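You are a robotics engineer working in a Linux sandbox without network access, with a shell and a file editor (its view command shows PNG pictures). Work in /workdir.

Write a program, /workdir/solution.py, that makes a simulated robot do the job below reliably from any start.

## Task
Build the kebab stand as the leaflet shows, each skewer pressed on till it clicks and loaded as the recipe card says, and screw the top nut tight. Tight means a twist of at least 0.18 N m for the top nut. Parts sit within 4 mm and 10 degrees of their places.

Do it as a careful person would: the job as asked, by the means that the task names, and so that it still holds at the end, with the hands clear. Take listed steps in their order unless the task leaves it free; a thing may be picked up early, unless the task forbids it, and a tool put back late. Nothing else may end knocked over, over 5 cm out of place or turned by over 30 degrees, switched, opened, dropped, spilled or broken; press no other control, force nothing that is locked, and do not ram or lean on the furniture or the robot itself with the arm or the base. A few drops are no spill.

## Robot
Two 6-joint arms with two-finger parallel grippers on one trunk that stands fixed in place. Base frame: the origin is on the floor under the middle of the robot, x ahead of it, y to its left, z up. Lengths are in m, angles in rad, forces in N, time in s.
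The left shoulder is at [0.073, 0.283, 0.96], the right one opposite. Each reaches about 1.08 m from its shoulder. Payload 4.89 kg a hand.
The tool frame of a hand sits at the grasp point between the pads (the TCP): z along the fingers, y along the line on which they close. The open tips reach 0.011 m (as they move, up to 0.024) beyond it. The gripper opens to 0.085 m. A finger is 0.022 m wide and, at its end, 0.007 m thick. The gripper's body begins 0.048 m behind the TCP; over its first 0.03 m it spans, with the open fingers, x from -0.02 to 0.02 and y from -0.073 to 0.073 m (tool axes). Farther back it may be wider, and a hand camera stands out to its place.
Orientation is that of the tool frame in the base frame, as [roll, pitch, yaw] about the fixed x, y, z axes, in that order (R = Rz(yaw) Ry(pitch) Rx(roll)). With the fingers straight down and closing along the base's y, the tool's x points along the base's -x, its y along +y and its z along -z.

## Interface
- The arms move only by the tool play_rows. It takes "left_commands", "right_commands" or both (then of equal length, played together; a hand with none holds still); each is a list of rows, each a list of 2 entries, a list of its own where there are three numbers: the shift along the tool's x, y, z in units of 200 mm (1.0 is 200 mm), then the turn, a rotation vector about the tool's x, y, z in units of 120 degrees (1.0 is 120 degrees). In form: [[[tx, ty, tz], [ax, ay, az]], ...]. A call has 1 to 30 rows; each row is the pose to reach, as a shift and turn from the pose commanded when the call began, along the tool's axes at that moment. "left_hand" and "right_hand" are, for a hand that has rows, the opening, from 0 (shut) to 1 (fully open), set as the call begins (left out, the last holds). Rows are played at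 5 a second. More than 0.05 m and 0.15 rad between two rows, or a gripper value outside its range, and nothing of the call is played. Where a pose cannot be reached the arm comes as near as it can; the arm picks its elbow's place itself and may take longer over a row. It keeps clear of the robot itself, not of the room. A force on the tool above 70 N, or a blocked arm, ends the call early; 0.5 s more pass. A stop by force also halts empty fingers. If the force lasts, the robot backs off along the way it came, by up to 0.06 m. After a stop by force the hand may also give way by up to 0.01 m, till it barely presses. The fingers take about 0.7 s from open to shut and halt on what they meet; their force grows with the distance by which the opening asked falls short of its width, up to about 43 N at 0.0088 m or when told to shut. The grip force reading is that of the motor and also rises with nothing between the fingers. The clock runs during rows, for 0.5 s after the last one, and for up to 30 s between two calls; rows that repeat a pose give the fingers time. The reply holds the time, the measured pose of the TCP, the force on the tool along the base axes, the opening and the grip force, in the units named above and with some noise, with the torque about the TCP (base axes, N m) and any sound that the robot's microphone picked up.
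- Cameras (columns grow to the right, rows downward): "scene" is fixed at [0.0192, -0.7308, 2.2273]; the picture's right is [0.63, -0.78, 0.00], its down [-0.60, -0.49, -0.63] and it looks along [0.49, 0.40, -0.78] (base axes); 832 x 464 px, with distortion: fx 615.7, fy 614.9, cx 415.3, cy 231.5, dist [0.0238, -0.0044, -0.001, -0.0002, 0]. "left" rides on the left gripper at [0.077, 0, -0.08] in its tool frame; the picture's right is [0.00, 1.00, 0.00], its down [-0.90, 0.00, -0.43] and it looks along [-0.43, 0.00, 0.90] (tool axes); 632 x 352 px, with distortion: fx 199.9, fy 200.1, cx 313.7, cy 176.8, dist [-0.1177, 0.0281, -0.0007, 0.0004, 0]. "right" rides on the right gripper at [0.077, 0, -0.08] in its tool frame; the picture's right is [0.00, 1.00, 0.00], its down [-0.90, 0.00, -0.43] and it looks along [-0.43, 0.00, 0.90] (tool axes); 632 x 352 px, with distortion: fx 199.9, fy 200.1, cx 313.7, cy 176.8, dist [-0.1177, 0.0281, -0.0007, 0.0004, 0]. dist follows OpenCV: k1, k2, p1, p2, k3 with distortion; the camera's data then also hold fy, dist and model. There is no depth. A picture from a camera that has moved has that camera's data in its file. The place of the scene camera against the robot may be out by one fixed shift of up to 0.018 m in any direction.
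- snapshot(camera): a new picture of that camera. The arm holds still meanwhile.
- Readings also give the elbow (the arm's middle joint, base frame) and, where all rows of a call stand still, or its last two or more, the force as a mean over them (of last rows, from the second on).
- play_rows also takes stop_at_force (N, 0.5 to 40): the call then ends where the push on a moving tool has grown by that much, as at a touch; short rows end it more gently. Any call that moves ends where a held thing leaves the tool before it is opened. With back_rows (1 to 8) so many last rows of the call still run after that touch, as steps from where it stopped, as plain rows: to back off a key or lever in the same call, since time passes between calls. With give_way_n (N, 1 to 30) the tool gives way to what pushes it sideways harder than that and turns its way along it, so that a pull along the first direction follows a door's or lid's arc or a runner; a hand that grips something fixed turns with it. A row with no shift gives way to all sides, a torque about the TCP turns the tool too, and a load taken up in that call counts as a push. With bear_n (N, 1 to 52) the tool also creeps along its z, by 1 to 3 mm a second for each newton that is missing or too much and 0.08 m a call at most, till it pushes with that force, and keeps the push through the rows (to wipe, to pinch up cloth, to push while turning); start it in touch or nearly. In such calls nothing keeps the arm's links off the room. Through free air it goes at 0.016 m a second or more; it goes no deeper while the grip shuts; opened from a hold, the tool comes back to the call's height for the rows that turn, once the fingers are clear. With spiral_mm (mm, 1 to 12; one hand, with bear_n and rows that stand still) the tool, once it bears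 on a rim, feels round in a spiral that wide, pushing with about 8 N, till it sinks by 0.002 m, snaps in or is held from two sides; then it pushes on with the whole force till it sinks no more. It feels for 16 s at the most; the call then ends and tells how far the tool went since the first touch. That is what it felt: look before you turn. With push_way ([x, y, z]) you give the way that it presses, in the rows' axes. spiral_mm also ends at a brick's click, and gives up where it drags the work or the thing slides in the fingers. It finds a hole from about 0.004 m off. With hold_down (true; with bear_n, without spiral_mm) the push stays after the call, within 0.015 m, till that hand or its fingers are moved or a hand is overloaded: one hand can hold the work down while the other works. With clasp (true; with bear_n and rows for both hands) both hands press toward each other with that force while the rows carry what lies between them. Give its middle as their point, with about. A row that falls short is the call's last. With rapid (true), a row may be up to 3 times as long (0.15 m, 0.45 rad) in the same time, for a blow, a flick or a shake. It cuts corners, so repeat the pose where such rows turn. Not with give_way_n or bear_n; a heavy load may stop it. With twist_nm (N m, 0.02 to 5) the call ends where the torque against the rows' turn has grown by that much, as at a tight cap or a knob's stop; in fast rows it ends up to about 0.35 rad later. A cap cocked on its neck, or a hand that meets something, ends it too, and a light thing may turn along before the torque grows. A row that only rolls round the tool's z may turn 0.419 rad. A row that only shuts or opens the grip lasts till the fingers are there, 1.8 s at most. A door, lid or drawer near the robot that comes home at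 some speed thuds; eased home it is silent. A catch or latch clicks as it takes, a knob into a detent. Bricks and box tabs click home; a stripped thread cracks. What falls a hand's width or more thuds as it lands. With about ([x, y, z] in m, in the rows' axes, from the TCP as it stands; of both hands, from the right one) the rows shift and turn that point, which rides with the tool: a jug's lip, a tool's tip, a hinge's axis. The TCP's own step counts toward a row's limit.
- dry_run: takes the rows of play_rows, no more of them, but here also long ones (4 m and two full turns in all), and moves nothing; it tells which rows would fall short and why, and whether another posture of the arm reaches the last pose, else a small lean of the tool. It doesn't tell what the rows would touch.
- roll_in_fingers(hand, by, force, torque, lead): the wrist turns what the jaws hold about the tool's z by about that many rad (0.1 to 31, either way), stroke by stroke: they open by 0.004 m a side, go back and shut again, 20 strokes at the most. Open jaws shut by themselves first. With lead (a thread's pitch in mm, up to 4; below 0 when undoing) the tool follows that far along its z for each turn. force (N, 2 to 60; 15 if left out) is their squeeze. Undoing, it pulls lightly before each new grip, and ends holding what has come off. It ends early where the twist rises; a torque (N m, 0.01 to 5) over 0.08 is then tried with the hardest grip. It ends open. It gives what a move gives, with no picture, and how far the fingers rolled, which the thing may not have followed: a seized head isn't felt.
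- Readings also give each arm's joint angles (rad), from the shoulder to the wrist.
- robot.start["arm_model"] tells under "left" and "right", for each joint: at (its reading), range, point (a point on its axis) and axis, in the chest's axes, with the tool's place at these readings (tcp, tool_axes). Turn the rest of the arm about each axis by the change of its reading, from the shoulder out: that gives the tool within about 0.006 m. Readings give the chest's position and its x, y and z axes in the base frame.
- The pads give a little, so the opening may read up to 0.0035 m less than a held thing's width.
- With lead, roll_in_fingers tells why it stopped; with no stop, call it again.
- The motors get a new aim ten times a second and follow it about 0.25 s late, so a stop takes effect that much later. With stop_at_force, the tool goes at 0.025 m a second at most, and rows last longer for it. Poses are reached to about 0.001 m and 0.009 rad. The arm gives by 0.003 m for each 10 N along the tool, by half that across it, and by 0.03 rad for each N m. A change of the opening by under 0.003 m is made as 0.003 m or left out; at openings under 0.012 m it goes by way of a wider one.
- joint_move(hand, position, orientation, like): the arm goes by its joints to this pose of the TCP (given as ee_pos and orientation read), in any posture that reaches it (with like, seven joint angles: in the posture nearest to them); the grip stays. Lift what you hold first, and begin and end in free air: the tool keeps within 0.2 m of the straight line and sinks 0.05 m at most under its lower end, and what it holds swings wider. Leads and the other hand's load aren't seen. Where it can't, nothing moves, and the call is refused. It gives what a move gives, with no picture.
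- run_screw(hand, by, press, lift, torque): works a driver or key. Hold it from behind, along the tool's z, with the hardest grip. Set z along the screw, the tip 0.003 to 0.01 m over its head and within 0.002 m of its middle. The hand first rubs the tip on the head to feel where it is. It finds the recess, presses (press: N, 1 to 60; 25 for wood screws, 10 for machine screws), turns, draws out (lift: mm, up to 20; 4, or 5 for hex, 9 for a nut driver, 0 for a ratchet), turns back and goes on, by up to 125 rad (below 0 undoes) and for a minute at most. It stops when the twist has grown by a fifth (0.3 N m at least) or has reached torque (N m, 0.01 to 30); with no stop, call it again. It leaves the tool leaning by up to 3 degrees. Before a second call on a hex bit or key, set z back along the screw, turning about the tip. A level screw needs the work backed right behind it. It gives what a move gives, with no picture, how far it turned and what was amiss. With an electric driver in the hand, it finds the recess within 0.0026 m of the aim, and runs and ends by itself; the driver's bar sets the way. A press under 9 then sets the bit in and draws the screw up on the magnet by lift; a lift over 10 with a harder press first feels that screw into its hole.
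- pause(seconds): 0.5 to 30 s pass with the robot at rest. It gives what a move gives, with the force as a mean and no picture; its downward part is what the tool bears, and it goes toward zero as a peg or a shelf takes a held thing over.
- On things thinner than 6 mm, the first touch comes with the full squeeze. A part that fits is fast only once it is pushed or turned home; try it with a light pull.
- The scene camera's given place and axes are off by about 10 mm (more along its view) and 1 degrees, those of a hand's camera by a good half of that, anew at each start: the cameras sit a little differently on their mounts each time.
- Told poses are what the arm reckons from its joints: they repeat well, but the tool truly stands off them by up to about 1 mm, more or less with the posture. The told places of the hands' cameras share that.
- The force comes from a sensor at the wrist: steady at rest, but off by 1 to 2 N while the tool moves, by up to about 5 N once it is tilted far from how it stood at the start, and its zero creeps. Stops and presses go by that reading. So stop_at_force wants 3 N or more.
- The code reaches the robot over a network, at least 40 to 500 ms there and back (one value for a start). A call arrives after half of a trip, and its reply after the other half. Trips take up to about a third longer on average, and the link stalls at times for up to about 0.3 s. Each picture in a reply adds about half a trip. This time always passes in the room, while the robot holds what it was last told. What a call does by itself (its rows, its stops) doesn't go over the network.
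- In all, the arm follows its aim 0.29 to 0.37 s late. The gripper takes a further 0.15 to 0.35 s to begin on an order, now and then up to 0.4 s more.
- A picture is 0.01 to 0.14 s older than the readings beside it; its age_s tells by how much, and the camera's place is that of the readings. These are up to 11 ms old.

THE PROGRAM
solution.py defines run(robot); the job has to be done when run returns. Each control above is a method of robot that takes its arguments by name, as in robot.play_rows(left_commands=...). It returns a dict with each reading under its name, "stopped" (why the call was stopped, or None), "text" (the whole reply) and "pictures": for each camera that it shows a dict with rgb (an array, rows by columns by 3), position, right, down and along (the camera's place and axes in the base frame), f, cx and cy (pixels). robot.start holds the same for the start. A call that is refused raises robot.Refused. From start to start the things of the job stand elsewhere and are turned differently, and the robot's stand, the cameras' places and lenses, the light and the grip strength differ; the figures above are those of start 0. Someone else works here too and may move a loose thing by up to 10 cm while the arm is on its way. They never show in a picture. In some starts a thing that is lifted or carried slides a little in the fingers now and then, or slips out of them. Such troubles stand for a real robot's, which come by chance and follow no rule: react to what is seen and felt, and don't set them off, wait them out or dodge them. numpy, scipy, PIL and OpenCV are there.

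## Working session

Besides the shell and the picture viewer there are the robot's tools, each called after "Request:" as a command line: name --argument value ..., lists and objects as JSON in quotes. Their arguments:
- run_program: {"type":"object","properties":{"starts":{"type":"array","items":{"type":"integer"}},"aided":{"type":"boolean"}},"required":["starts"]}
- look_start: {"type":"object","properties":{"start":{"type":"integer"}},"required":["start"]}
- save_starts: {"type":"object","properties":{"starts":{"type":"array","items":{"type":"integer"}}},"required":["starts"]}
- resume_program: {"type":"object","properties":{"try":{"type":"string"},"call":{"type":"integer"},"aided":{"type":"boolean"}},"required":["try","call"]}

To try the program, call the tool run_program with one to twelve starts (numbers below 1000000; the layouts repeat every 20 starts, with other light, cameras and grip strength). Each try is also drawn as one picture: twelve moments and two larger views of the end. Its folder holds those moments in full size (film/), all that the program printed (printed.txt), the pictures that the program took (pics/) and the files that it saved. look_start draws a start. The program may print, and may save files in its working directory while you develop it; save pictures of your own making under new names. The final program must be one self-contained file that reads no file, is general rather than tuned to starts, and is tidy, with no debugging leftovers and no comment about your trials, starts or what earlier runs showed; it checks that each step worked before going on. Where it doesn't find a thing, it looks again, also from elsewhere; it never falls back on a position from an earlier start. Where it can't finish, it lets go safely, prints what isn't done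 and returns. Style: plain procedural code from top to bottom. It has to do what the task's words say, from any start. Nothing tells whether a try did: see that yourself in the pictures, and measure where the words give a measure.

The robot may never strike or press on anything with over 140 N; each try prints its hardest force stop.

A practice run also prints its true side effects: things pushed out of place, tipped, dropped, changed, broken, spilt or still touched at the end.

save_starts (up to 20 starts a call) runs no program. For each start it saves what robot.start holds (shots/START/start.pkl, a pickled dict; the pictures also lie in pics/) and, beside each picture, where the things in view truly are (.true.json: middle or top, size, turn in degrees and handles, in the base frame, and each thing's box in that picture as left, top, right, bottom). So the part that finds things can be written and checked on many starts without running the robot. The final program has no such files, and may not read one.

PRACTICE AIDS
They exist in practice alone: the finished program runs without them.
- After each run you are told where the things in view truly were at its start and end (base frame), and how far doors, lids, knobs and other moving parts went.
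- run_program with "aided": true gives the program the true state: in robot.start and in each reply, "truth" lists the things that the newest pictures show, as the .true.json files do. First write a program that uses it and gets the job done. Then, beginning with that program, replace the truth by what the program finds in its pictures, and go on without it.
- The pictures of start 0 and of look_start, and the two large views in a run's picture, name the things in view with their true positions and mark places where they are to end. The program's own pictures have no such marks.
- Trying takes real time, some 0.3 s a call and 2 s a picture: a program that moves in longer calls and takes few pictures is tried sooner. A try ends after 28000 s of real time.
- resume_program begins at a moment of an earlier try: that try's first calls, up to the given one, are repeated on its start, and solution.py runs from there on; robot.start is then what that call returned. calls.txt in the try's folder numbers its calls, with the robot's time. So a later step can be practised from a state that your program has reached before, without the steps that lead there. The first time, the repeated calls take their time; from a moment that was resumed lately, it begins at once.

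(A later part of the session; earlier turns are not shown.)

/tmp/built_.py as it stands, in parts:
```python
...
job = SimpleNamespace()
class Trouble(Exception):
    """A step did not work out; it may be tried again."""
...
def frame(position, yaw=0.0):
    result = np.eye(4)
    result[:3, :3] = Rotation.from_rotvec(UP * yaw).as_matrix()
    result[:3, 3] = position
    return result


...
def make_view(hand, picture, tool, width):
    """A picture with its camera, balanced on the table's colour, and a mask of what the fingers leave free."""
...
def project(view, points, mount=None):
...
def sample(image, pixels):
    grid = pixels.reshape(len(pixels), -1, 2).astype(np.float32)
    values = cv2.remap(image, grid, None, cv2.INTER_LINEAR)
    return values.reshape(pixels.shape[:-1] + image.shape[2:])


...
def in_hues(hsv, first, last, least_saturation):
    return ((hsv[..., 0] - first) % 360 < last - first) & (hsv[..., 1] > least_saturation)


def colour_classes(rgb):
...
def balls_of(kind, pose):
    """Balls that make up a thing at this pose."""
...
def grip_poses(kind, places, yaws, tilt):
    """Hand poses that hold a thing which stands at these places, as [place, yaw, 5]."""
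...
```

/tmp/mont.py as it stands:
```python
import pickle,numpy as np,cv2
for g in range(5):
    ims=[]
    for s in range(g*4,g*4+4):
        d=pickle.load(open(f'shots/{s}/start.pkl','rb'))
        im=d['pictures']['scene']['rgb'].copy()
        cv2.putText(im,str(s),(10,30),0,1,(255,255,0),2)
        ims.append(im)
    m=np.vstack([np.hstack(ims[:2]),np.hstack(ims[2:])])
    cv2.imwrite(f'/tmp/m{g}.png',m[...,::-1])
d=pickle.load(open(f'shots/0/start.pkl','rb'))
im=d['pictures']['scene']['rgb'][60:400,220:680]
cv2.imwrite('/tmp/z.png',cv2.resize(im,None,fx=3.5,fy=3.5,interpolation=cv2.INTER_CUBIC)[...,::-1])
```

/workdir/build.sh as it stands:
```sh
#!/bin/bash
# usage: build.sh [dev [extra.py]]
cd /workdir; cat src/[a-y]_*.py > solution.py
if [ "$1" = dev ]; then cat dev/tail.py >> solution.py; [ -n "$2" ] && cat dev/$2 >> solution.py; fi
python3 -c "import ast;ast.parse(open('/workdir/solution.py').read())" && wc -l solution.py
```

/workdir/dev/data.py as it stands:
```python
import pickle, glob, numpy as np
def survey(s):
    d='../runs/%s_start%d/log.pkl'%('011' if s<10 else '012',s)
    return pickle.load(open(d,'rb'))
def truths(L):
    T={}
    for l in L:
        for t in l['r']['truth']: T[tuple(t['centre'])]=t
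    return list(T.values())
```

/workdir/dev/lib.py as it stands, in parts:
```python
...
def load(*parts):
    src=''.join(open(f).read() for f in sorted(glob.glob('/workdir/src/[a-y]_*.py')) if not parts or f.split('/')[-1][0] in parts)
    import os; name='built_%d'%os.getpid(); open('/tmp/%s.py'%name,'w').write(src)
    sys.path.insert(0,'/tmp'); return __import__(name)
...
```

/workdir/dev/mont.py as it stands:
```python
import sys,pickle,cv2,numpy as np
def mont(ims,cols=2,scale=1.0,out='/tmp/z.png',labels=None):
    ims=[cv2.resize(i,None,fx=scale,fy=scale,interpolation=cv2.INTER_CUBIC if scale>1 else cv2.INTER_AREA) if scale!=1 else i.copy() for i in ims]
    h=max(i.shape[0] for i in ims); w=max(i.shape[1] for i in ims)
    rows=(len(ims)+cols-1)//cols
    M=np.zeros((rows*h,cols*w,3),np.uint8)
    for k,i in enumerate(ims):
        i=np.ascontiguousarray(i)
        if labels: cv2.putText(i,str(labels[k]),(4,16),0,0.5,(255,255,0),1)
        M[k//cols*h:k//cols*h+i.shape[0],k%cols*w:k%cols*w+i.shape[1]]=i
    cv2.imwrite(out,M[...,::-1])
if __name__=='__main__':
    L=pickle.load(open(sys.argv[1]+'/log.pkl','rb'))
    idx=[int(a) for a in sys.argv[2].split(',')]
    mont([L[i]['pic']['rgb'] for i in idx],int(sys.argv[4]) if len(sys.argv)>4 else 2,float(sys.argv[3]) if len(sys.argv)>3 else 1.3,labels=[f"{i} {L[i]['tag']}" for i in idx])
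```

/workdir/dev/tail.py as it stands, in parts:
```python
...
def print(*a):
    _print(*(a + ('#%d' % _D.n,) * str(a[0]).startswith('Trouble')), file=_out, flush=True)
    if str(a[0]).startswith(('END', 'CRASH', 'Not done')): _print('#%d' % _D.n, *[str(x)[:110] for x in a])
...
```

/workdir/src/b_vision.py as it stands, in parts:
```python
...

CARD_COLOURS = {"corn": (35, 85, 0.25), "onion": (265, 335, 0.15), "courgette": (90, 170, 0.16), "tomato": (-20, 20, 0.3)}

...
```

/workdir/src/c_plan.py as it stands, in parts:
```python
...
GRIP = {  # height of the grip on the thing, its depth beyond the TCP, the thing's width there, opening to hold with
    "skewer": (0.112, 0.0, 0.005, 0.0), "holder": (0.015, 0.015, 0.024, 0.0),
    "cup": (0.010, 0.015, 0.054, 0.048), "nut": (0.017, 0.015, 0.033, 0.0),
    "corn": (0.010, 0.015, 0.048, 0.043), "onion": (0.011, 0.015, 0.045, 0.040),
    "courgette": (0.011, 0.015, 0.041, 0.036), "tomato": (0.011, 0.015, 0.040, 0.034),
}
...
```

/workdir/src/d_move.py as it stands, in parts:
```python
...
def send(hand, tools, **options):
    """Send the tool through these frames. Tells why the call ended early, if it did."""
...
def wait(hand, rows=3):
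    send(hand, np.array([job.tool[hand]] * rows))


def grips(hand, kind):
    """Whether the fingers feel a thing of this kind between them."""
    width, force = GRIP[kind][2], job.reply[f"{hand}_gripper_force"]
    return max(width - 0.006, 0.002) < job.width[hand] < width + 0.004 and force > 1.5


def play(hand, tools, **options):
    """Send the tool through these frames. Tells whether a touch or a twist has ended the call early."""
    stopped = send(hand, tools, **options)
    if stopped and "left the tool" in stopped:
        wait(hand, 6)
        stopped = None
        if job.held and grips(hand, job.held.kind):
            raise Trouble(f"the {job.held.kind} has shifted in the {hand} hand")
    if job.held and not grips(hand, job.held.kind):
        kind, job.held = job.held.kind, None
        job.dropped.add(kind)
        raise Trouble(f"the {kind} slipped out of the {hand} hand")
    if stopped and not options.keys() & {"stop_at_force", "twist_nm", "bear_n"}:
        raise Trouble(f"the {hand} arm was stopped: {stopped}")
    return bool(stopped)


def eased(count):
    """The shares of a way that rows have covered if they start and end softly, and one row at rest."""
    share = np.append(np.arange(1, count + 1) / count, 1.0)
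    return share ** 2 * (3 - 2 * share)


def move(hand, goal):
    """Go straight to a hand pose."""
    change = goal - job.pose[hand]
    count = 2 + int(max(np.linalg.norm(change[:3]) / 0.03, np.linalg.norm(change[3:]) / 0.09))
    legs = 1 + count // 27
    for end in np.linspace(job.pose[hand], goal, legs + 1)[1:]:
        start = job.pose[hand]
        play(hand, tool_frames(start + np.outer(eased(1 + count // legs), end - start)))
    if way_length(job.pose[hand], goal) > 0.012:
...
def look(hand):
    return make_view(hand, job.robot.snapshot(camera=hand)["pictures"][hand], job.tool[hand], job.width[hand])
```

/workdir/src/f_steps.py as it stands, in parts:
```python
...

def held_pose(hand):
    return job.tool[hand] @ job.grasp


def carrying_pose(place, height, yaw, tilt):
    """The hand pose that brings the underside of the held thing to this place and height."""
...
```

```bash
cd /workdir && cat dev/lib.py | head -40; cat > dev/m1.py <<'E'
import sys,glob,pickle,numpy as np,cv2
sys.path.insert(0,'/workdir/dev'); from lib import load
S=load(); pos=[];neg=[]
for d in sorted(glob.glob('/workdir/runs/040_*')+glob.glob('/workdir/runs/039_*')+glob.glob('/workdir/runs/038_*')):
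    import re
    L=open(d+'/log.txt').read()
    ns=[(int(n),1) for n in re.findall(r'#(\d+) held tomato in bring',L)]+[(int(n),0) for n in re.findall(r'#(\d+) measure tomato',L)]
    for n,h in ns:
        try: v=pickle.load(open(d+'/v%04d.pk'%n,'rb'))
        except Exception: continue
        vars(S.job).update(v['job'])
        if v['ctx'] not in('grip','bring_over_rod'): continue
        view=S.make_view(v['hand'],v['pic'],v['tool'],v['width'])
        pose=S.job.pose[v['hand']]
        g=S.grip_poses('tomato',[[0,0,0]],[pose[3]],pose[4])[0,0]
        hp=S.frame(pose[:3]-g[:3])
        pts=S.balls_of('tomato',hp)[:,:3]; rgb=S.sample(view.rgb,S.project(view,pts)[None])
        hsv=cv2.cvtColor(rgb,cv2.COLOR_RGB2HSV)
        r=(S.colour_classes(rgb)['tomato'].mean(),S.in_hues(hsv,-20,20,0.3).mean(),np.median(hsv[...,2]),d[-13:],n)
        (pos if v['width']<0.045 else neg).append(r)
for name,A in(('pos',pos),('neg',neg)):
    a=np.array([x[:3] for x in A]); print(name,len(a),np.percentile(a,[0,2,10,50,90,98,100],axis=0).round(2).T)
print(sorted(pos)[:3],sorted(neg)[-3:])
E
./build.sh; python3 dev/m1.py
```

```text
import sys,glob,pickle,numpy as np
from data import *
from mont import mont
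def load(*parts):
    src=''.join(open(f).read() for f in sorted(glob.glob('/workdir/src/[a-y]_*.py')) if not parts or f.split('/')[-1][0] in parts)
    import os; name='built_%d'%os.getpid(); open('/tmp/%s.py'%name,'w').write(src)
    sys.path.insert(0,'/tmp'); return __import__(name)
def reset(S):
    S.job.mount={h:np.zeros(6) for h in S.SIDE}; S.job.casts={h:[] for h in S.SIDE}
np.set_printoptions(suppress=True,precision=4,linewidth=200)
KIND={'kebab':'stand','butter':'cup','three-armed':'holder','upright':'skewer'}
def kind_of(t): n=t['name'].split()[0]; return KIND.get(n,n)
1805 solution.py
pos 78 [[0.   0.   0.19 0.56 0.93 0.96 0.96]
 [0.85 0.93 0.99 1.   1.   1.   1.  ]
 [0.19 0.22 0.29 0.37 0.52 0.62 0.66]]
neg 53 [[0.   0.   0.   0.11 0.21 0.41 0.44]
 [0.   0.   0.   0.11 0.21 0.41 0.44]
 [0.34 0.35 0.39 0.53 0.82 0.82 0.87]]
[(np.float64(0.0), np.float64(0.8518518518518519), np.float32(0.2601407), '040_start1050', 455), (np.float64(0.0), np.float64(0.8888888888888888), np.float32(0.2257163), '040_start1050', 459), (np.float64(0.0), np.float64(0.9629629629629629), np.float32(0.22511685), '040_start1050', 360)] [(np.float64(0.37037037037037035), np.float64(0.37037037037037035), np.float32(0.59382164), '040_start1040', 358), (np.float64(0.4074074074074074), np.float64(0.4074074074074074), np.float32(0.38203996), '040_start1041', 323), (np.float64(0.4444444444444444), np.float64(0.4444444444444444), np.float32(0.4217046), '040_start1042', 352)]
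```

```bash
cd /workdir && for rh in "0.009,0.019" "0.009,0.011" "0.012,0.018"; do sed "s/pts=S.balls_of('tomato',hp)\[:,:3\]/pts=hp[:3,3]+S.ring_of_balls($rh,0.003)[:,:3]/" dev/m1.py > /tmp/m1b.py; echo $rh; python3 /tmp/m1b.py | sed -n '2p;5p'; done
```

```text
0.009,0.019
 [0.7  0.81 1.   1.   1.   1.   1.  ]
 [0.   0.   0.   0.   0.08 0.59 0.8 ]
0.009,0.011
 [0.8  0.95 1.   1.   1.   1.   1.  ]
 [0.   0.   0.   0.   0.18 0.59 1.  ]
0.012,0.018
 [0.75 0.84 1.   1.   1.   1.   1.  ]
 [0.   0.   0.   0.   0.17 0.41 0.5 ]
```

```bash
cd /workdir && python3 - <<'E'
import re
p='src/d_move.py'; s=open(p).read()
old=s[s.index('def grips('):s.index('def eased(')]
new='''def grips(hand, kind):
    """Whether the fingers feel a thing of this kind between them. A tomato is held with next to no force."""
    width, force = GRIP[kind][2], job.reply[f"{hand}_gripper_force"]
    return max(width - 0.006, 0.002) < job.width[hand] < width + 0.004 and (force > 1.5 or kind == "tomato")


def held_pose(hand):
    return job.tool[hand] @ job.grasp


def carries(hand):
    """Whether the held thing is still in the hand: by feel, or for a tomato by its colour between the fingers."""
    if job.held.kind != "tomato":
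        return grips(hand, job.held.kind)
    view = look(hand)
    colours = sample(view.rgb, project(view, balls_of("tomato", held_pose(hand))[None, :, :3]))
    return in_hues(cv2.cvtColor(colours, cv2.COLOR_RGB2HSV), *FOOD_HUES["tomato"]).mean() > 0.55


def play(hand, tools, **options):
    """Send the tool through these frames. Tells whether a touch or a twist has ended the call early."""
    stopped = send(hand, tools, **options)
    if stopped and "left the tool" in stopped:
        wait(hand, 6)
        stopped = None
        if job.held and carries(hand):
            raise Trouble(f"the {job.held.kind} has shifted in the {hand} hand")
    if job.held and not carries(hand):
        kind, job.held = job.held.kind, None
        job.dropped.add(kind)
        raise Trouble(f"the {kind} slipped out of the {hand} hand")
    if stopped and not options.keys() & {"stop_at_force", "twist_nm", "bear_n"}:
        raise Trouble(f"the {hand} arm was stopped: {stopped}")
    return bool(stopped)


'''
s=s.replace(old,new); open(p,'w').write(s)
p='src/f_steps.py'; s=open(p).read()
s=s.replace('''def held_pose(hand):
    return job.tool[hand] @ job.grasp


''',''); open(p,'w').write(s)
p='src/b_vision.py'; s=open(p).read()
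s=s.replace('CARD_COLOURS','FOOD_HUES'); open(p,'w').write(s)
p='src/c_plan.py'; s=open(p).read()
s=s.replace('"tomato": (0.011, 0.015, 0.040, 0.034)','"tomato": (0.011, 0.015, 0.040, 0.0388)'); open(p,'w').write(s)
E
./build.sh dev
```

```text
1923 solution.py
```

Request:
run_program --starts '[1045,1005,1022,1041,1017,1027,6,0,1004,1015,1052,1053]' --aided true

```text
start 1045: the program ran to its end; ended at 1356 s after 650 calls; force stops 0; side effects: none; picture: runs/052_start1045/film.png
truly, at the start (base frame, m): kebab stand middle [0.84, -0.05, 0.826], turned -90.0 degrees; corn wheel middle [0.851, 0.111, 0.757], turned -7.0 degrees; onion round middle [0.982, -0.03, 0.748], turned -92.0 degrees; courgette round middle [1.03, 0.152, 0.749], turned 87.0 degrees; tomato chunk middle [0.935, 0.153, 0.759], turned 71.0 degrees; courgette round middle [0.694, 0.354, 0.757], turned 56.0 degrees; tomato chunk middle [0.795, 0.391, 0.759], turned 76.0 degrees; corn wheel middle [0.685, 0.263, 0.76], turned 87.0 degrees; onion round middle [0.681, 0.06, 0.748], turned 88.0 degrees; onion round middle [0.874, 0.36, 0.756], turned -43.0 degrees; courgette round middle [0.871, 0.225, 0.757], turned 123.0 degrees; tomato chunk middle [0.703, 0.139, 0.759], turned -36.0 degrees; corn wheel middle [0.991, 0.472, 0.753], turned 92.0 degrees; three-armed holder middle [0.851, -0.275, 0.749], turned 104.0 degrees; butter cup middle [0.809, -0.444, 0.751], turned -95.0 degrees; upright skewer middle [0.715, -0.234, 0.811], turned -91.0 degrees
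truly, at the end (base frame, m): kebab stand middle [0.839, -0.05, 0.826], turned -89.0 degrees; corn wheel middle [0.889, -0.02, 0.839], turned -3.0 degrees; onion round middle [0.813, -0.066, 0.844], turned -32.0 degrees; courgette round middle [0.813, 0.025, 0.821], turned 53.0 degrees; tomato chunk middle [0.812, 0.024, 0.841], turned 70.0 degrees; courgette round middle [0.814, -0.066, 0.778], turned 64.0 degrees; tomato chunk middle [0.814, -0.066, 0.798], turned 76.0 degrees; corn wheel middle [0.813, -0.065, 0.822], turned 87.0 degrees; onion round middle [0.891, -0.02, 0.777], turned 90.0 degrees; onion round middle [0.811, 0.024, 0.803], turned -47.0 degrees; courgette round middle [0.889, -0.021, 0.795], turned 127.0 degrees; tomato chunk middle [0.889, -0.019, 0.815], turned -35.0 degrees; corn wheel middle [0.811, 0.025, 0.781], turned 30.0 degrees; three-armed holder middle [0.832, -0.032, 0.869], turned 151.0 degrees; butter cup middle [0.838, -0.02, 0.889], turned -94.0 degrees; upright skewer middle [0.813, -0.066, 0.816], turned -91.0 degrees
#649 END real 1626 ALL IN PLACE

start 1005: the program ran to its end; ended at 2733 s after 1023 calls; force stops 0; side effects: none; picture: runs/052_start1005/film.png
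truly, at the start (base frame, m): kebab stand middle [0.84, -0.05, 0.826], turned -90.0 degrees; corn wheel middle [0.851, 0.111, 0.757], turned -7.0 degrees; onion round middle [0.982, -0.03, 0.748], turned -92.0 degrees; courgette round middle [1.03, 0.152, 0.749], turned 87.0 degrees; tomato chunk middle [0.935, 0.153, 0.759], turned 71.0 degrees; courgette round middle [0.694, 0.354, 0.757], turned 56.0 degrees; tomato chunk middle [0.795, 0.391, 0.759], turned 76.0 degrees; corn wheel middle [0.685, 0.263, 0.76], turned 87.0 degrees; onion round middle [0.681, 0.06, 0.748], turned 88.0 degrees; onion round middle [0.874, 0.36, 0.756], turned -43.0 degrees; courgette round middle [0.871, 0.225, 0.757], turned 123.0 degrees; tomato chunk middle [0.703, 0.139, 0.759], turned -36.0 degrees; corn wheel middle [0.991, 0.472, 0.753], turned 92.0 degrees; three-armed holder middle [0.851, -0.275, 0.749], turned 104.0 degrees; butter cup middle [0.809, -0.444, 0.751], turned -95.0 degrees; upright skewer middle [0.715, -0.234, 0.811], turned -91.0 degrees
truly, at the end (base frame, m): kebab stand middle [0.84, -0.05, 0.826], turned -90.0 degrees; corn wheel middle [0.851, 0.111, 0.757], turned -7.0 degrees; onion round middle [0.979, -0.104, 0.748], turned -95.0 degrees; courgette round middle [1.03, 0.152, 0.749], turned 87.0 degrees; tomato chunk middle [0.935, 0.153, 0.759], turned 71.0 degrees; courgette round middle [0.694, 0.354, 0.757], turned 56.0 degrees; tomato chunk middle [0.795, 0.391, 0.759], turned 76.0 degrees; corn wheel middle [0.685, 0.263, 0.76], turned 87.0 degrees; onion round middle [0.681, 0.06, 0.748], turned 88.0 degrees; onion round middle [0.874, 0.36, 0.756], turned -43.0 degrees; courgette round middle [0.871, 0.225, 0.757], turned 123.0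 degrees; tomato chunk middle [0.703, 0.139, 0.759], turned -36.0 degrees; corn wheel middle [0.991, 0.472, 0.753], turned 92.0 degrees; three-armed holder middle [0.851, -0.275, 0.749], turned 104.0 degrees; butter cup middle [0.809, -0.444, 0.751], turned -95.0 degrees; upright skewer middle [0.714, -0.234, 0.811], turned -91.0 degrees
#1019 Not done: the skewer does not stay upright. 1 of the 18 things are on the stand, and the nut is not tight.
#1022 END real 2403 MISSING hol0.869 cup0.889 cor0.781 oni0.802 cou0.821 tom0.841 oni0.776 cou0.794 tom0.815 cor0.839 cou0.777 tom

start 1022: the program ran to its end; ended at 2655 s after 1082 calls; force stops 0; side effects: none; picture: runs/052_start1022/film.png
truly, at the start (base frame, m): kebab stand middle [0.84, -0.1, 0.826], turned -90.0 degrees; corn wheel middle [0.693, 0.105, 0.759], turned -54.0 degrees; onion round middle [0.875, 0.067, 0.756], turned 4.0 degrees; courgette round middle [0.696, 0.204, 0.754], turned 94.0 degrees; tomato chunk middle [0.995, -0.167, 0.751], turned -85.0 degrees; courgette round middle [1.009, 0.269, 0.757], turned -76.0 degrees; tomato chunk middle [0.991, -0.106, 0.751], turned 170.0 degrees; corn wheel middle [0.703, -0.008, 0.753], turned 171.0 degrees; onion round middle [0.779, 0.145, 0.756], turned -167.0 degrees; onion round middle [0.996, 0.174, 0.756], turned 142.0 degrees; courgette round middle [0.86, 0.409, 0.749], turned 163.0 degrees; tomato chunk middle [0.897, 0.284, 0.759], turned -13.0 degrees; corn wheel middle [0.728, 0.327, 0.761], turned 60.0 degrees; three-armed holder middle [0.915, -0.38, 0.749], turned 66.0 degrees; butter cup middle [0.825, -0.583, 0.751], turned 87.0 degrees; upright skewer middle [0.698, -0.289, 0.811], turned -80.0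 degrees
truly, at the end (base frame, m): kebab stand middle [0.84, -0.099, 0.826], turned -91.0 degrees; corn wheel middle [0.893, -0.071, 0.839], turned -2.0 degrees; onion round middle [0.815, -0.024, 0.803], turned 0.0 degrees; courgette round middle [0.893, -0.071, 0.795], turned 102.0 degrees; tomato chunk middle [0.893, -0.071, 0.815], turned -104.0 degrees; courgette round middle [0.816, -0.025, 0.821], turned -98.0 degrees; tomato chunk middle [0.815, -0.024, 0.841], turned 31.0 degrees; corn wheel middle [0.816, -0.114, 0.822], turned 172.0 degrees; onion round middle [0.893, -0.07, 0.777], turned -169.0 degrees; onion round middle [0.815, -0.114, 0.844], turned 141.0 degrees; courgette round middle [0.815, -0.114, 0.778], turned 170.0 degrees; tomato chunk middle [0.816, -0.114, 0.798], turned -14.0 degrees; corn wheel middle [0.815, -0.025, 0.781], turned 62.0 degrees; three-armed holder middle [0.835, -0.058, 0.869], turned 29.0 degrees; butter cup middle [0.84, -0.07, 0.889], turned 87.0 degrees; upright skewer middle [0.814, -0.114, 0.816], turned -79.0 degrees
#1081 END real 2602 ALL IN PLACE

start 1041: the program ran to its end; ended at 1577 s after 693 calls; force stops 0; side effects: none; picture: runs/052_start1041/film.png
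truly, at the start (base frame, m): kebab stand middle [0.755, -0.115, 0.826], turned -172.0 degrees; corn wheel middle [0.747, 0.297, 0.761], turned -99.0 degrees; onion round middle [0.623, 0.232, 0.753], turned -8.0 degrees; courgette round middle [0.889, 0.092, 0.757], turned -70.0 degrees; tomato chunk middle [0.936, 0.002, 0.751], turned 157.0 degrees; courgette round middle [0.843, 0.028, 0.749], turned 2.0 degrees; tomato chunk middle [0.824, 0.168, 0.759], turned -46.0 degrees; corn wheel middle [0.702, 0.046, 0.753], turned 116.0 degrees; onion round middle [0.699, 0.182, 0.756], turned -74.0 degrees; onion round middle [0.812, 0.442, 0.748], turned 171.0 degrees; courgette round middle [0.89, 0.402, 0.749], turned 162.0 degrees; tomato chunk middle [0.817, 0.25, 0.759], turned -14.0 degrees; corn wheel middle [0.693, 0.423, 0.753], turned 75.0 degrees; three-armed holder middle [0.871, -0.362, 0.749], turned -10.0 degrees; butter cup middle [0.721, -0.58, 0.751], turned -60.0 degrees; upright skewer middle [0.707, -0.293, 0.811], turned -107.0 degrees
truly, at the end (base frame, m): kebab stand middle [0.753, -0.115, 0.826], turned -172.0 degrees; corn wheel middle [0.734, -0.091, 0.822], turned -101.0 degrees; onion round middle [0.734, -0.091, 0.844], turned -12.0 degrees; courgette round middle [0.823, -0.08, 0.821], turned -66.0 degrees; tomato chunk middle [0.824, -0.079, 0.841], turned 126.0 degrees; courgette round middle [0.788, -0.163, 0.795], turned -1.0 degrees; tomato chunk middle [0.79, -0.161, 0.815], turned -46.0 degrees; corn wheel middle [0.823, -0.079, 0.781], turned 86.0 degrees; onion round middle [0.788, -0.162, 0.777], turned -96.0 degrees; onion round middle [0.823, -0.08, 0.803], turned 173.0 degrees; courgette round middle [0.735,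 -0.091, 0.778], turned 164.0 degrees; tomato chunk middle [0.735, -0.091, 0.798], turned -12.0 degrees; corn wheel middle [0.788, -0.162, 0.839], turned 95.0 degrees; three-armed holder middle [0.792, -0.103, 0.869], turned -53.0 degrees; butter cup middle [0.783, -0.111, 0.889], turned -64.0 degrees; upright skewer middle [0.734, -0.091, 0.816], turned -106.0 degrees
#692 END real 1876 ALL IN PLACE

start 1017: the program ran to its end; ended at 1281 s after 619 calls; force stops 0; side effects: none; picture: runs/052_start1017/film.png
truly, at the start (base frame, m): kebab stand middle [0.86, -0.05, 0.826], turned -87.0 degrees; corn wheel middle [0.713, 0.044, 0.753], turned 94.0 degrees; onion round middle [0.792, 0.118, 0.753], turned -90.0 degrees; courgette round middle [0.851, 0.424, 0.749], turned 29.0 degrees; tomato chunk middle [1.002, 0.191, 0.756], turned 86.0 degrees; courgette round middle [0.997, 0.056, 0.749], turned 168.0 degrees; tomato chunk middle [0.955, 0.328, 0.759], turned -92.0 degrees; corn wheel middle [0.722, 0.307, 0.761], turned 21.0 degrees; onion round middle [0.8, 0.342, 0.756], turned 89.0 degrees; onion round middle [0.892, 0.259, 0.756], turned -31.0 degrees; courgette round middle [0.685, 0.173, 0.756], turned 85.0 degrees; tomato chunk middle [0.978, 0.42, 0.751], turned 60.0 degrees; corn wheel middle [0.758, 0.454, 0.753], turned 118.0 degrees; three-armed holder middle [0.906, -0.274, 0.749], turned -88.0 degrees; butter cup middle [0.908, -0.476, 0.751], turned 68.0 degrees; upright skewer middle [0.743, -0.228, 0.811], turned -96.0 degrees
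truly, at the end (base frame, m): kebab stand middle [0.859, -0.05, 0.826], turned -87.0 degrees; corn wheel middle [0.835, -0.067, 0.822], turned 95.0 degrees; onion round middle [0.835, -0.067, 0.844], turned -90.0 degrees; courgette round middle [0.833, -0.066, 0.778], turned 36.0 degrees; tomato chunk middle [0.83, 0.025, 0.841], turned 89.0 degrees; courgette round middle [0.829, 0.024, 0.821], turned 152.0 degrees; tomato chunk middle [0.91, -0.019, 0.815], turned -89.0 degrees; corn wheel middle [0.911, -0.018, 0.839], turned 24.0 degrees; onion round middle [0.91, -0.017, 0.777], turned 92.0 degrees; onion round middle [0.831, 0.023, 0.803], turned -30.0 degrees; courgette round middle [0.911, -0.018, 0.795], turned 90.0 degrees; tomato chunk middle [0.833, -0.066, 0.798], turned 53.0 degrees; corn wheel middle [0.829, 0.024, 0.781], turned 118.0 degrees; three-armed holder middle [0.871, -0.02, 0.869], turned -87.0 degrees; butter cup middle [0.858, -0.02, 0.889], turned 70.0 degrees; upright skewer middle [0.834, -0.066, 0.816], turned -96.0 degrees
#618 END real 1601 ALL IN PLACE

start 1027: the program ran to its end; ended at 1380 s after 585 calls; force stops 0; side effects: none; picture: runs/052_start1027/film.png
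truly, at the start (base frame, m): kebab stand middle [0.735, -0.204, 0.826], turned -88.0 degrees; corn wheel middle [0.941, -0.12, 0.753], turned 162.0 degrees; onion round middle [0.789, 0.212, 0.756], turned -102.0 degrees; courgette round middle [0.9, 0.289, 0.749], turned -171.0 degrees; tomato chunk middle [0.884, 0.009, 0.759], turned 5.0 degrees; courgette round middle [0.778, 0.112, 0.757], turned 51.0 degrees; tomato chunk middle [0.96, 0.089, 0.751], turned -96.0 degrees; corn wheel middle [0.589, -0.06, 0.753], turned -87.0 degrees; onion round middle [0.906, 0.203, 0.753], turned -167.0 degrees; onion round middle [0.663, 0.22, 0.756], turned 64.0 degrees; courgette round middle [0.579, 0.114, 0.754], turned 50.0 degrees; tomato chunk middle [0.684, 0.328, 0.751], turned 99.0 degrees; corn wheel middle [0.668, 0.108, 0.761], turned 48.0 degrees; three-armed holder middle [0.764, -0.421, 0.749], turned 8.0 degrees; butter cup middle [0.675, -0.562, 0.751], turned -141.0 degrees; upright skewer middle [0.652, -0.37, 0.811], turned -86.0 degrees
truly, at the end (base frame, m): kebab stand middle [0.734, -0.204, 0.826], turned -89.0 degrees; corn wheel middle [0.785, -0.173, 0.839], turned 164.0 degrees; onion round middle [0.707, -0.13, 0.803], turned -102.0 degrees; courgette round middle [0.786, -0.174, 0.795], turned -166.0 degrees; tomato chunk middle [0.785, -0.172, 0.815], turned 3.0 degrees; courgette round middle [0.708, -0.221, 0.778], turned 55.0 degrees; tomato chunk middle [0.705, -0.13, 0.841], turned -96.0 degrees; corn wheel middle [0.707, -0.13, 0.781], turned -88.0 degrees; onion round middle [0.709, -0.22, 0.844], turned -167.0 degrees; onion round middle [0.785, -0.174, 0.777], turned 63.0 degrees; courgette round middle [0.706, -0.129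, 0.821], turned 49.0 degrees; tomato chunk middle [0.707, -0.22, 0.798], turned 103.0 degrees; corn wheel middle [0.709, -0.221, 0.822], turned 48.0 degrees; three-armed holder middle [0.726, -0.164, 0.869], turned 32.0 degrees; butter cup middle [0.733, -0.175, 0.889], turned -140.0 degrees; upright skewer middle [0.708, -0.22, 0.816], turned -87.0 degrees
#584 END real 1692 ALL IN PLACE

start 6: the program ran to its end; ended at 1611 s after 719 calls; force stops 0; side effects: none; picture: runs/052_start6/film.png
truly, at the start (base frame, m): kebab stand middle [0.74, -0.1, 0.826], turned -90.0 degrees; corn wheel middle [0.725, 0.102, 0.761], turned 170.0 degrees; onion round middle [0.902, -0.156, 0.748], turned 106.0 degrees; courgette round middle [0.792, 0.085, 0.757], turned 107.0 degrees; tomato chunk middle [0.594, -0.024, 0.751], turned -88.0 degrees; courgette round middle [0.92, -0.015, 0.749], turned -60.0 degrees; tomato chunk middle [0.879, 0.355, 0.751], turned -52.0 degrees; corn wheel middle [0.627, 0.093, 0.758], turned 38.0 degrees; onion round middle [0.893, 0.242, 0.756], turned 91.0 degrees; onion round middle [0.742, 0.22, 0.756], turned -3.0 degrees; courgette round middle [0.914, 0.156, 0.757], turned -39.0 degrees; tomato chunk middle [0.73, 0.43, 0.751], turned 142.0 degrees; corn wheel middle [0.557, 0.367, 0.753], turned 87.0 degrees; three-armed holder middle [0.695, -0.502, 0.749], turned 93.0 degrees; butter cup middle [0.858, -0.31, 0.751], turned -71.0 degrees; upright skewer middle [0.652, -0.271, 0.811], turned -100.0 degrees
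truly, at the end (base frame, m): kebab stand middle [0.74, -0.1, 0.826], turned -90.0 degrees; corn wheel middle [0.725, 0.102, 0.761], turned 170.0 degrees; onion round middle [0.902, -0.156, 0.748], turned 106.0 degrees; courgette round middle [0.792, -0.069, 0.795], turned 107.0 degrees; tomato chunk middle [0.715, -0.115, 0.798], turned -89.0 degrees; courgette round middle [0.714, -0.025, 0.821], turned -129.0 degrees; tomato chunk middle [0.879, 0.355, 0.751], turned -52.0 degrees; corn wheel middle [0.627, 0.093, 0.758], turned 38.0 degrees; onion round middle [0.793, -0.07, 0.777], turned 92.0 degrees; onion round middle [0.714, -0.024, 0.803], turned 0.0 degrees; courgette round middle [0.714, -0.116, 0.778], turned -38.0 degrees; tomato chunk middle [0.686, 0.371, 0.751], turned 144.0 degrees; corn wheel middle [0.714, -0.024, 0.781], turned 90.0 degrees; three-armed holder middle [0.695, -0.502, 0.749], turned 93.0 degrees; butter cup middle [0.858, -0.31, 0.751], turned -71.0 degrees; upright skewer middle [0.714, -0.115, 0.816], turned -101.0 degrees
#715 Not done: the tomato slipped out of the left hand. 10 of the 18 things are on the stand, and the nut is not ti
#718 END real 1392 MISSING hol0.869 cup0.889 tom0.841 tom0.815 cor0.839 cor0.822 oni0.844

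start 0: the program ran to its end; ended at 1768 s after 753 calls; force stops 0; side effects: none; picture: runs/052_start0/film.png
truly, at the start (base frame, m): kebab stand middle [0.847, -0.027, 0.826], turned -91.0 degrees; corn wheel middle [0.694, 0.452, 0.753], turned 173.0 degrees; onion round middle [0.675, 0.08, 0.748], turned -133.0 degrees; courgette round middle [0.725, 0.339, 0.755], turned 138.0 degrees; tomato chunk middle [0.993, 0.124, 0.759], turned -79.0 degrees; courgette round middle [1.038, -0.06, 0.749], turned -23.0 degrees; tomato chunk middle [0.8, 0.451, 0.751], turned 34.0 degrees; corn wheel middle [0.724, 0.234, 0.76], turned 81.0 degrees; onion round middle [0.903, 0.184, 0.756], turned 77.0 degrees; onion round middle [0.847, 0.339, 0.756], turned 48.0 degrees; courgette round middle [0.984, 0.366, 0.757], turned 34.0 degrees; tomato chunk middle [1.013, 0.242, 0.759], turned 85.0 degrees; corn wheel middle [0.803, 0.182, 0.761], turned 148.0 degrees; three-armed holder middle [0.914, -0.288, 0.749], turned 106.0 degrees; butter cup middle [0.943, -0.452, 0.751], turned 15.0 degrees; upright skewer middle [0.723, -0.228, 0.811], turned -90.0 degrees
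truly, at the end (base frame, m): kebab stand middle [0.846, -0.028, 0.826], turned -91.0 degrees; corn wheel middle [0.823, 0.047, 0.781], turned 177.0 degrees; onion round middle [0.82, -0.044, 0.844], turned -134.0 degrees; courgette round middle [0.822, 0.046, 0.821], turned 56.0 degrees; tomato chunk middle [0.821, 0.046, 0.841], turned -100.0 degrees; courgette round middle [0.819, -0.042, 0.778], turned -17.0 degrees; tomato chunk middle [0.821, -0.043, 0.798], turned 35.0 degrees; corn wheel middle [0.899, 0.0, 0.839], turned 82.0 degrees; onion round middle [0.822, 0.046, 0.803], turned 70.0 degrees; onion round middle [0.898, 0.0, 0.777], turned 53.0 degrees; courgette round middle [0.898, -0.001, 0.795], turned 31.0 degrees; tomato chunk middle [0.897, 0.0, 0.815], turned 87.0 degrees; corn wheel middle [0.82, -0.044, 0.822], turned 148.0 degrees; three-armed holder middle [0.839, -0.01, 0.869], turned 148.0 degrees; butter cup middle [0.847, 0.001, 0.889], turned 14.0 degrees; upright skewer middle [0.82, -0.043, 0.816], turned -99.0 degrees
#752 END real 2067 ALL IN PLACE

start 1004: the program ran to its end; ended at 1204 s after 555 calls; force stops 0; side effects: none; picture: runs/052_start1004/film.png
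truly, at the start (base frame, m): kebab stand middle [0.777, -0.019, 0.826], turned -5.0 degrees; corn wheel middle [0.57, 0.02, 0.753], turned 116.0 degrees; onion round middle [0.785, 0.489, 0.748], turned 90.0 degrees; courgette round middle [0.855, 0.277, 0.757], turned -109.0 degrees; tomato chunk middle [0.763, 0.272, 0.759], turned 111.0 degrees; courgette round middle [0.724, 0.188, 0.757], turned -115.0 degrees; tomato chunk middle [0.953, 0.19, 0.751], turned -134.0 degrees; corn wheel middle [0.6, 0.352, 0.761], turned -100.0 degrees; onion round middle [0.574, 0.214, 0.756], turned -91.0 degrees; onion round middle [0.602, 0.273, 0.756], turned 94.0 degrees; courgette round middle [0.753, 0.372, 0.757], turned 98.0 degrees; tomato chunk middle [0.963, 0.365, 0.751], turned -35.0 degrees; corn wheel middle [0.706, 0.491, 0.753], turned -111.0 degrees; three-armed holder middle [0.797, -0.211, 0.749], turned 111.0 degrees; butter cup middle [0.868, -0.357, 0.751], turned -49.0 degrees; upright skewer middle [0.608, -0.182, 0.811], turned -67.0 degrees
truly, at the end (base frame, m): kebab stand middle [0.778, -0.021, 0.826], turned -5.0 degrees; corn wheel middle [0.754, 0.033, 0.839], turned 117.0 degrees; onion round middle [0.754, 0.034, 0.777], turned 91.0 degrees; courgette round middle [0.755, 0.034, 0.795], turned -103.0 degrees; tomato chunk middle [0.754, 0.033, 0.815], turned 110.0 degrees; courgette round middle [0.702, -0.04, 0.821], turned -115.0 degrees; tomato chunk middle [0.702, -0.04, 0.841], turned -134.0 degrees; corn wheel middle [0.791, -0.049, 0.822], turned -98.0 degrees; onion round middle [0.792, -0.048, 0.844], turned -94.0 degrees; onion round middle [0.701, -0.04, 0.803], turned 94.0 degrees; courgette round middle [0.791, -0.049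, 0.778], turned 101.0 degrees; tomato chunk middle [0.791, -0.047, 0.798], turned -35.0 degrees; corn wheel middle [0.702, -0.039, 0.781], turned -117.0 degrees; three-armed holder middle [0.738, -0.024, 0.869], turned 115.0 degrees; butter cup middle [0.749, -0.018, 0.889], turned -51.0 degrees; upright skewer middle [0.791, -0.048, 0.816], turned -68.0 degrees
#554 END real 1489 ALL IN PLACE

start 1015: the program ran to its end; ended at 1919 s after 855 calls; force stops 0; side effects: none; picture: runs/052_start1015/film.png
truly, at the start (base frame, m): kebab stand middle [0.891, -0.166, 0.826], turned 171.0 degrees; corn wheel middle [0.705, 0.331, 0.753], turned 130.0 degrees; onion round middle [0.81, -0.009, 0.748], turned -54.0 degrees; courgette round middle [0.949, 0.06, 0.757], turned -48.0 degrees; tomato chunk middle [0.878, 0.349, 0.751], turned 91.0 degrees; courgette round middle [0.89, -0.013, 0.749], turned 97.0 degrees; tomato chunk middle [0.685, 0.251, 0.757], turned 15.0 degrees; corn wheel middle [0.705, -0.078, 0.753], turned -41.0 degrees; onion round middle [0.715, 0.016, 0.753], turned -50.0 degrees; onion round middle [0.793, 0.34, 0.748], turned 76.0 degrees; courgette round middle [1.041, 0.265, 0.749], turned -96.0 degrees; tomato chunk middle [1.055, 0.342, 0.751], turned 151.0 degrees; corn wheel middle [0.868, 0.279, 0.761], turned 85.0 degrees; three-armed holder middle [0.864, -0.397, 0.749], turned 116.0 degrees; butter cup middle [0.836, -0.52, 0.751], turned 46.0 degrees; upright skewer middle [0.714, -0.308, 0.811], turned -95.0 degrees
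truly, at the end (base frame, m): kebab stand middle [0.893, -0.166, 0.826], turned 166.0 degrees; corn wheel middle [0.883, -0.136, 0.822], turned 127.0 degrees; onion round middle [0.91, -0.223, 0.777], turned -56.0 degrees; courgette round middle [0.91, -0.223, 0.795], turned 8.0 degrees; tomato chunk middle [0.883, -0.138, 0.798], turned 83.0 degrees; courgette round middle [0.884, -0.138, 0.778], turned 93.0 degrees; tomato chunk middle [0.908, -0.223, 0.815], turned 5.0 degrees; onion round middle [0.883, -0.137, 0.844], turned -61.0 degrees; onion round middle [0.97, -0.158, 0.803], turned 70.0 degrees; courgette round middle [0.971, -0.159, 0.821], turned -107.0 degrees; tomato chunk middle [0.97, -0.157, 0.841], turned 145.0 degrees; corn wheel middle [0.909, -0.222, 0.839], turned 81.0 degrees; three-armed holder middle [0.912, -0.163, 0.869], turned 46.0 degrees; butter cup middle [0.921, -0.173, 0.889], turned 40.0 degrees; upright skewer middle [0.884, -0.137, 0.816], turned -100.0 degrees; upright skewer middle [0.909, -0.223, 0.816], turned -100.0 degrees
#854 END real 2196 MISSING cor0.781

start 1052: the program ran to its end; ended at 1211 s after 579 calls; force stops 0; side effects: none; picture: runs/052_start1052/film.png
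truly, at the start (base frame, m): kebab stand middle [0.84, -0.056, 0.826], turned -90.0 degrees; corn wheel middle [0.695, 0.131, 0.761], turned -44.0 degrees; onion round middle [0.817, 0.441, 0.748], turned 16.0 degrees; courgette round middle [0.663, -0.104, 0.749], turned 138.0 degrees; tomato chunk middle [0.925, 0.143, 0.759], turned 75.0 degrees; courgette round middle [0.64, 0.236, 0.757], turned 99.0 degrees; tomato chunk middle [0.982, -0.002, 0.751], turned -90.0 degrees; corn wheel middle [0.714, 0.342, 0.761], turned 91.0 degrees; onion round middle [0.735, 0.225, 0.756], turned -125.0 degrees; onion round middle [0.644, 0.375, 0.756], turned -125.0 degrees; courgette round middle [0.752, 0.461, 0.749], turned -90.0 degrees; tomato chunk middle [0.915, 0.229, 0.759], turned 38.0 degrees; corn wheel middle [0.682, 0.045, 0.753], turned -44.0 degrees; three-armed holder middle [0.709, -0.493, 0.749], turned 126.0 degrees; butter cup middle [0.837, -0.42, 0.751], turned 55.0 degrees; upright skewer middle [0.645, -0.203, 0.811], turned -90.0 degrees
truly, at the end (base frame, m): kebab stand middle [0.84, -0.055, 0.826], turned -90.0 degrees; corn wheel middle [0.892, -0.026, 0.839], turned -44.0 degrees; onion round middle [0.814, -0.071, 0.844], turned 17.0 degrees; courgette round middle [0.813, -0.071, 0.778], turned 137.0 degrees; tomato chunk middle [0.814, 0.018, 0.841], turned 75.0 degrees; courgette round middle [0.815, 0.019, 0.821], turned 99.0 degrees; tomato chunk middle [0.892, -0.024, 0.815], turned -84.0 degrees; corn wheel middle [0.814, 0.02, 0.781], turned 89.0 degrees; onion round middle [0.892, -0.025, 0.777], turned -128.0 degrees; onion round middle [0.815, 0.019, 0.803], turned -124.0 degrees; courgette round middle [0.892, -0.024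, 0.795], turned -93.0 degrees; tomato chunk middle [0.813, -0.072, 0.798], turned 37.0 degrees; corn wheel middle [0.814, -0.071, 0.822], turned -45.0 degrees; three-armed holder middle [0.834, -0.037, 0.869], turned 150.0 degrees; butter cup middle [0.84, -0.026, 0.889], turned 55.0 degrees; upright skewer middle [0.814, -0.071, 0.816], turned -90.0 degrees
#578 END real 1483 ALL IN PLACE

start 1053: the program ran to its end; ended at 1627 s after 674 calls; force stops 0; side effects: none; picture: runs/052_start1053/film.png
truly, at the start (base frame, m): kebab stand middle [0.872, -0.156, 0.826], turned 177.0 degrees; corn wheel middle [0.698, 0.113, 0.761], turned -18.0 degrees; onion round middle [0.683, -0.045, 0.748], turned 6.0 degrees; courgette round middle [0.691, -0.197, 0.749], turned -139.0 degrees; tomato chunk middle [0.995, 0.006, 0.756], turned 5.0 degrees; courgette round middle [0.972, 0.251, 0.757], turned -171.0 degrees; tomato chunk middle [0.704, 0.33, 0.751], turned 29.0 degrees; corn wheel middle [0.899, 0.354, 0.753], turned 112.0 degrees; onion round middle [0.798, 0.141, 0.756], turned 4.0 degrees; onion round middle [0.818, 0.235, 0.756], turned 65.0 degrees; courgette round middle [0.904, 0.243, 0.757], turned -120.0 degrees; tomato chunk middle [0.804, 0.054, 0.759], turned 42.0 degrees; corn wheel middle [0.697, 0.227, 0.761], turned 177.0 degrees; three-armed holder middle [0.982, -0.363, 0.749], turned 93.0 degrees; butter cup middle [0.847, -0.466, 0.751], turned 11.0 degrees; upright skewer middle [0.756, -0.384, 0.811], turned -91.0 degrees
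truly, at the end (base frame, m): kebab stand middle [0.87, -0.156, 0.826], turned 176.0 degrees; corn wheel middle [0.947, -0.136, 0.781], turned -4.0 degrees; onion round middle [0.896, -0.21, 0.777], turned 5.0 degrees; courgette round middle [0.857, -0.128, 0.778], turned -144.0 degrees; tomato chunk middle [0.947, -0.136, 0.841], turned -1.0 degrees; courgette round middle [0.947, -0.136, 0.821], turned -170.0 degrees; tomato chunk middle [0.897, -0.21, 0.815], turned 68.0 degrees; corn wheel middle [0.897, -0.21, 0.839], turned 111.0 degrees; onion round middle [0.947, -0.136, 0.803], turned 5.0 degrees; onion round middle [0.858, -0.128, 0.844], turned 63.0 degrees; courgette round middle [0.895, -0.21, 0.795], turned -123.0 degrees; tomato chunk middle [0.856, -0.13, 0.798], turned 41.0 degrees; corn wheel middle [0.857, -0.13, 0.822], turned 176.0 degrees; three-armed holder middle [0.889, -0.15, 0.869], turned 56.0 degrees; butter cup middle [0.899, -0.158, 0.889], turned 10.0 degrees; upright skewer middle [0.857, -0.129, 0.816], turned -92.0 degrees
#673 END real 1892 ALL IN PLACE
```

```bash
cd /workdir; for d in runs/052_*; do echo "== $d"; grep "^Trouble" $d/log.txt | cut -c10-80; done
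```

```text
== runs/052_start0
the skewer has slid down in the fingers. #138
the skewer has slid down in the fingers. #194
== runs/052_start1004
== runs/052_start1005
the fingers have not got the onion. #56
the skewer has slid down in the fingers. #141
the fingers have not got the skewer. #190
the skewer slipped out of the right hand. #341
the skewer does not stay upright. #491
the skewer slipped out of the right hand. #555
the skewer does not stay upright. #712
the skewer does not stay upright. #866
the skewer does not stay upright. #1019
== runs/052_start1015
the skewer slipped out of the right hand. #61
the fingers have not got the corn. #244
== runs/052_start1017
== runs/052_start1022
the skewer has slid down in the fingers. #58
the onion slipped out of the left hand. #255
the tomato slipped out of the right hand. #470
the tomato slipped out of the right hand. #524
the tomato slipped out of the right hand. #578
the tomato slipped out of the right hand. #630
the tomato slipped out of the right hand. #684
the tomato slipped out of the right hand. #738
the tomato slipped out of the right hand. #790
== runs/052_start1027
== runs/052_start1041
the fingers have not got the onion. #170
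the corn slipped out of the left hand. #384
== runs/052_start1045
== runs/052_start1052
== runs/052_start1053
the corn is no longer where it was. #134
== runs/052_start6
the tomato is no longer where it was. #242
the tomato slipped out of the left hand. #342
the tomato slipped out of the left hand. #394
the tomato slipped out of the left hand. #448
the tomato slipped out of the left hand. #502
the tomato slipped out of the left hand. #554
the tomato slipped out of the left hand. #609
the tomato slipped out of the left hand. #663
the tomato slipped out of the left hand. #715
```

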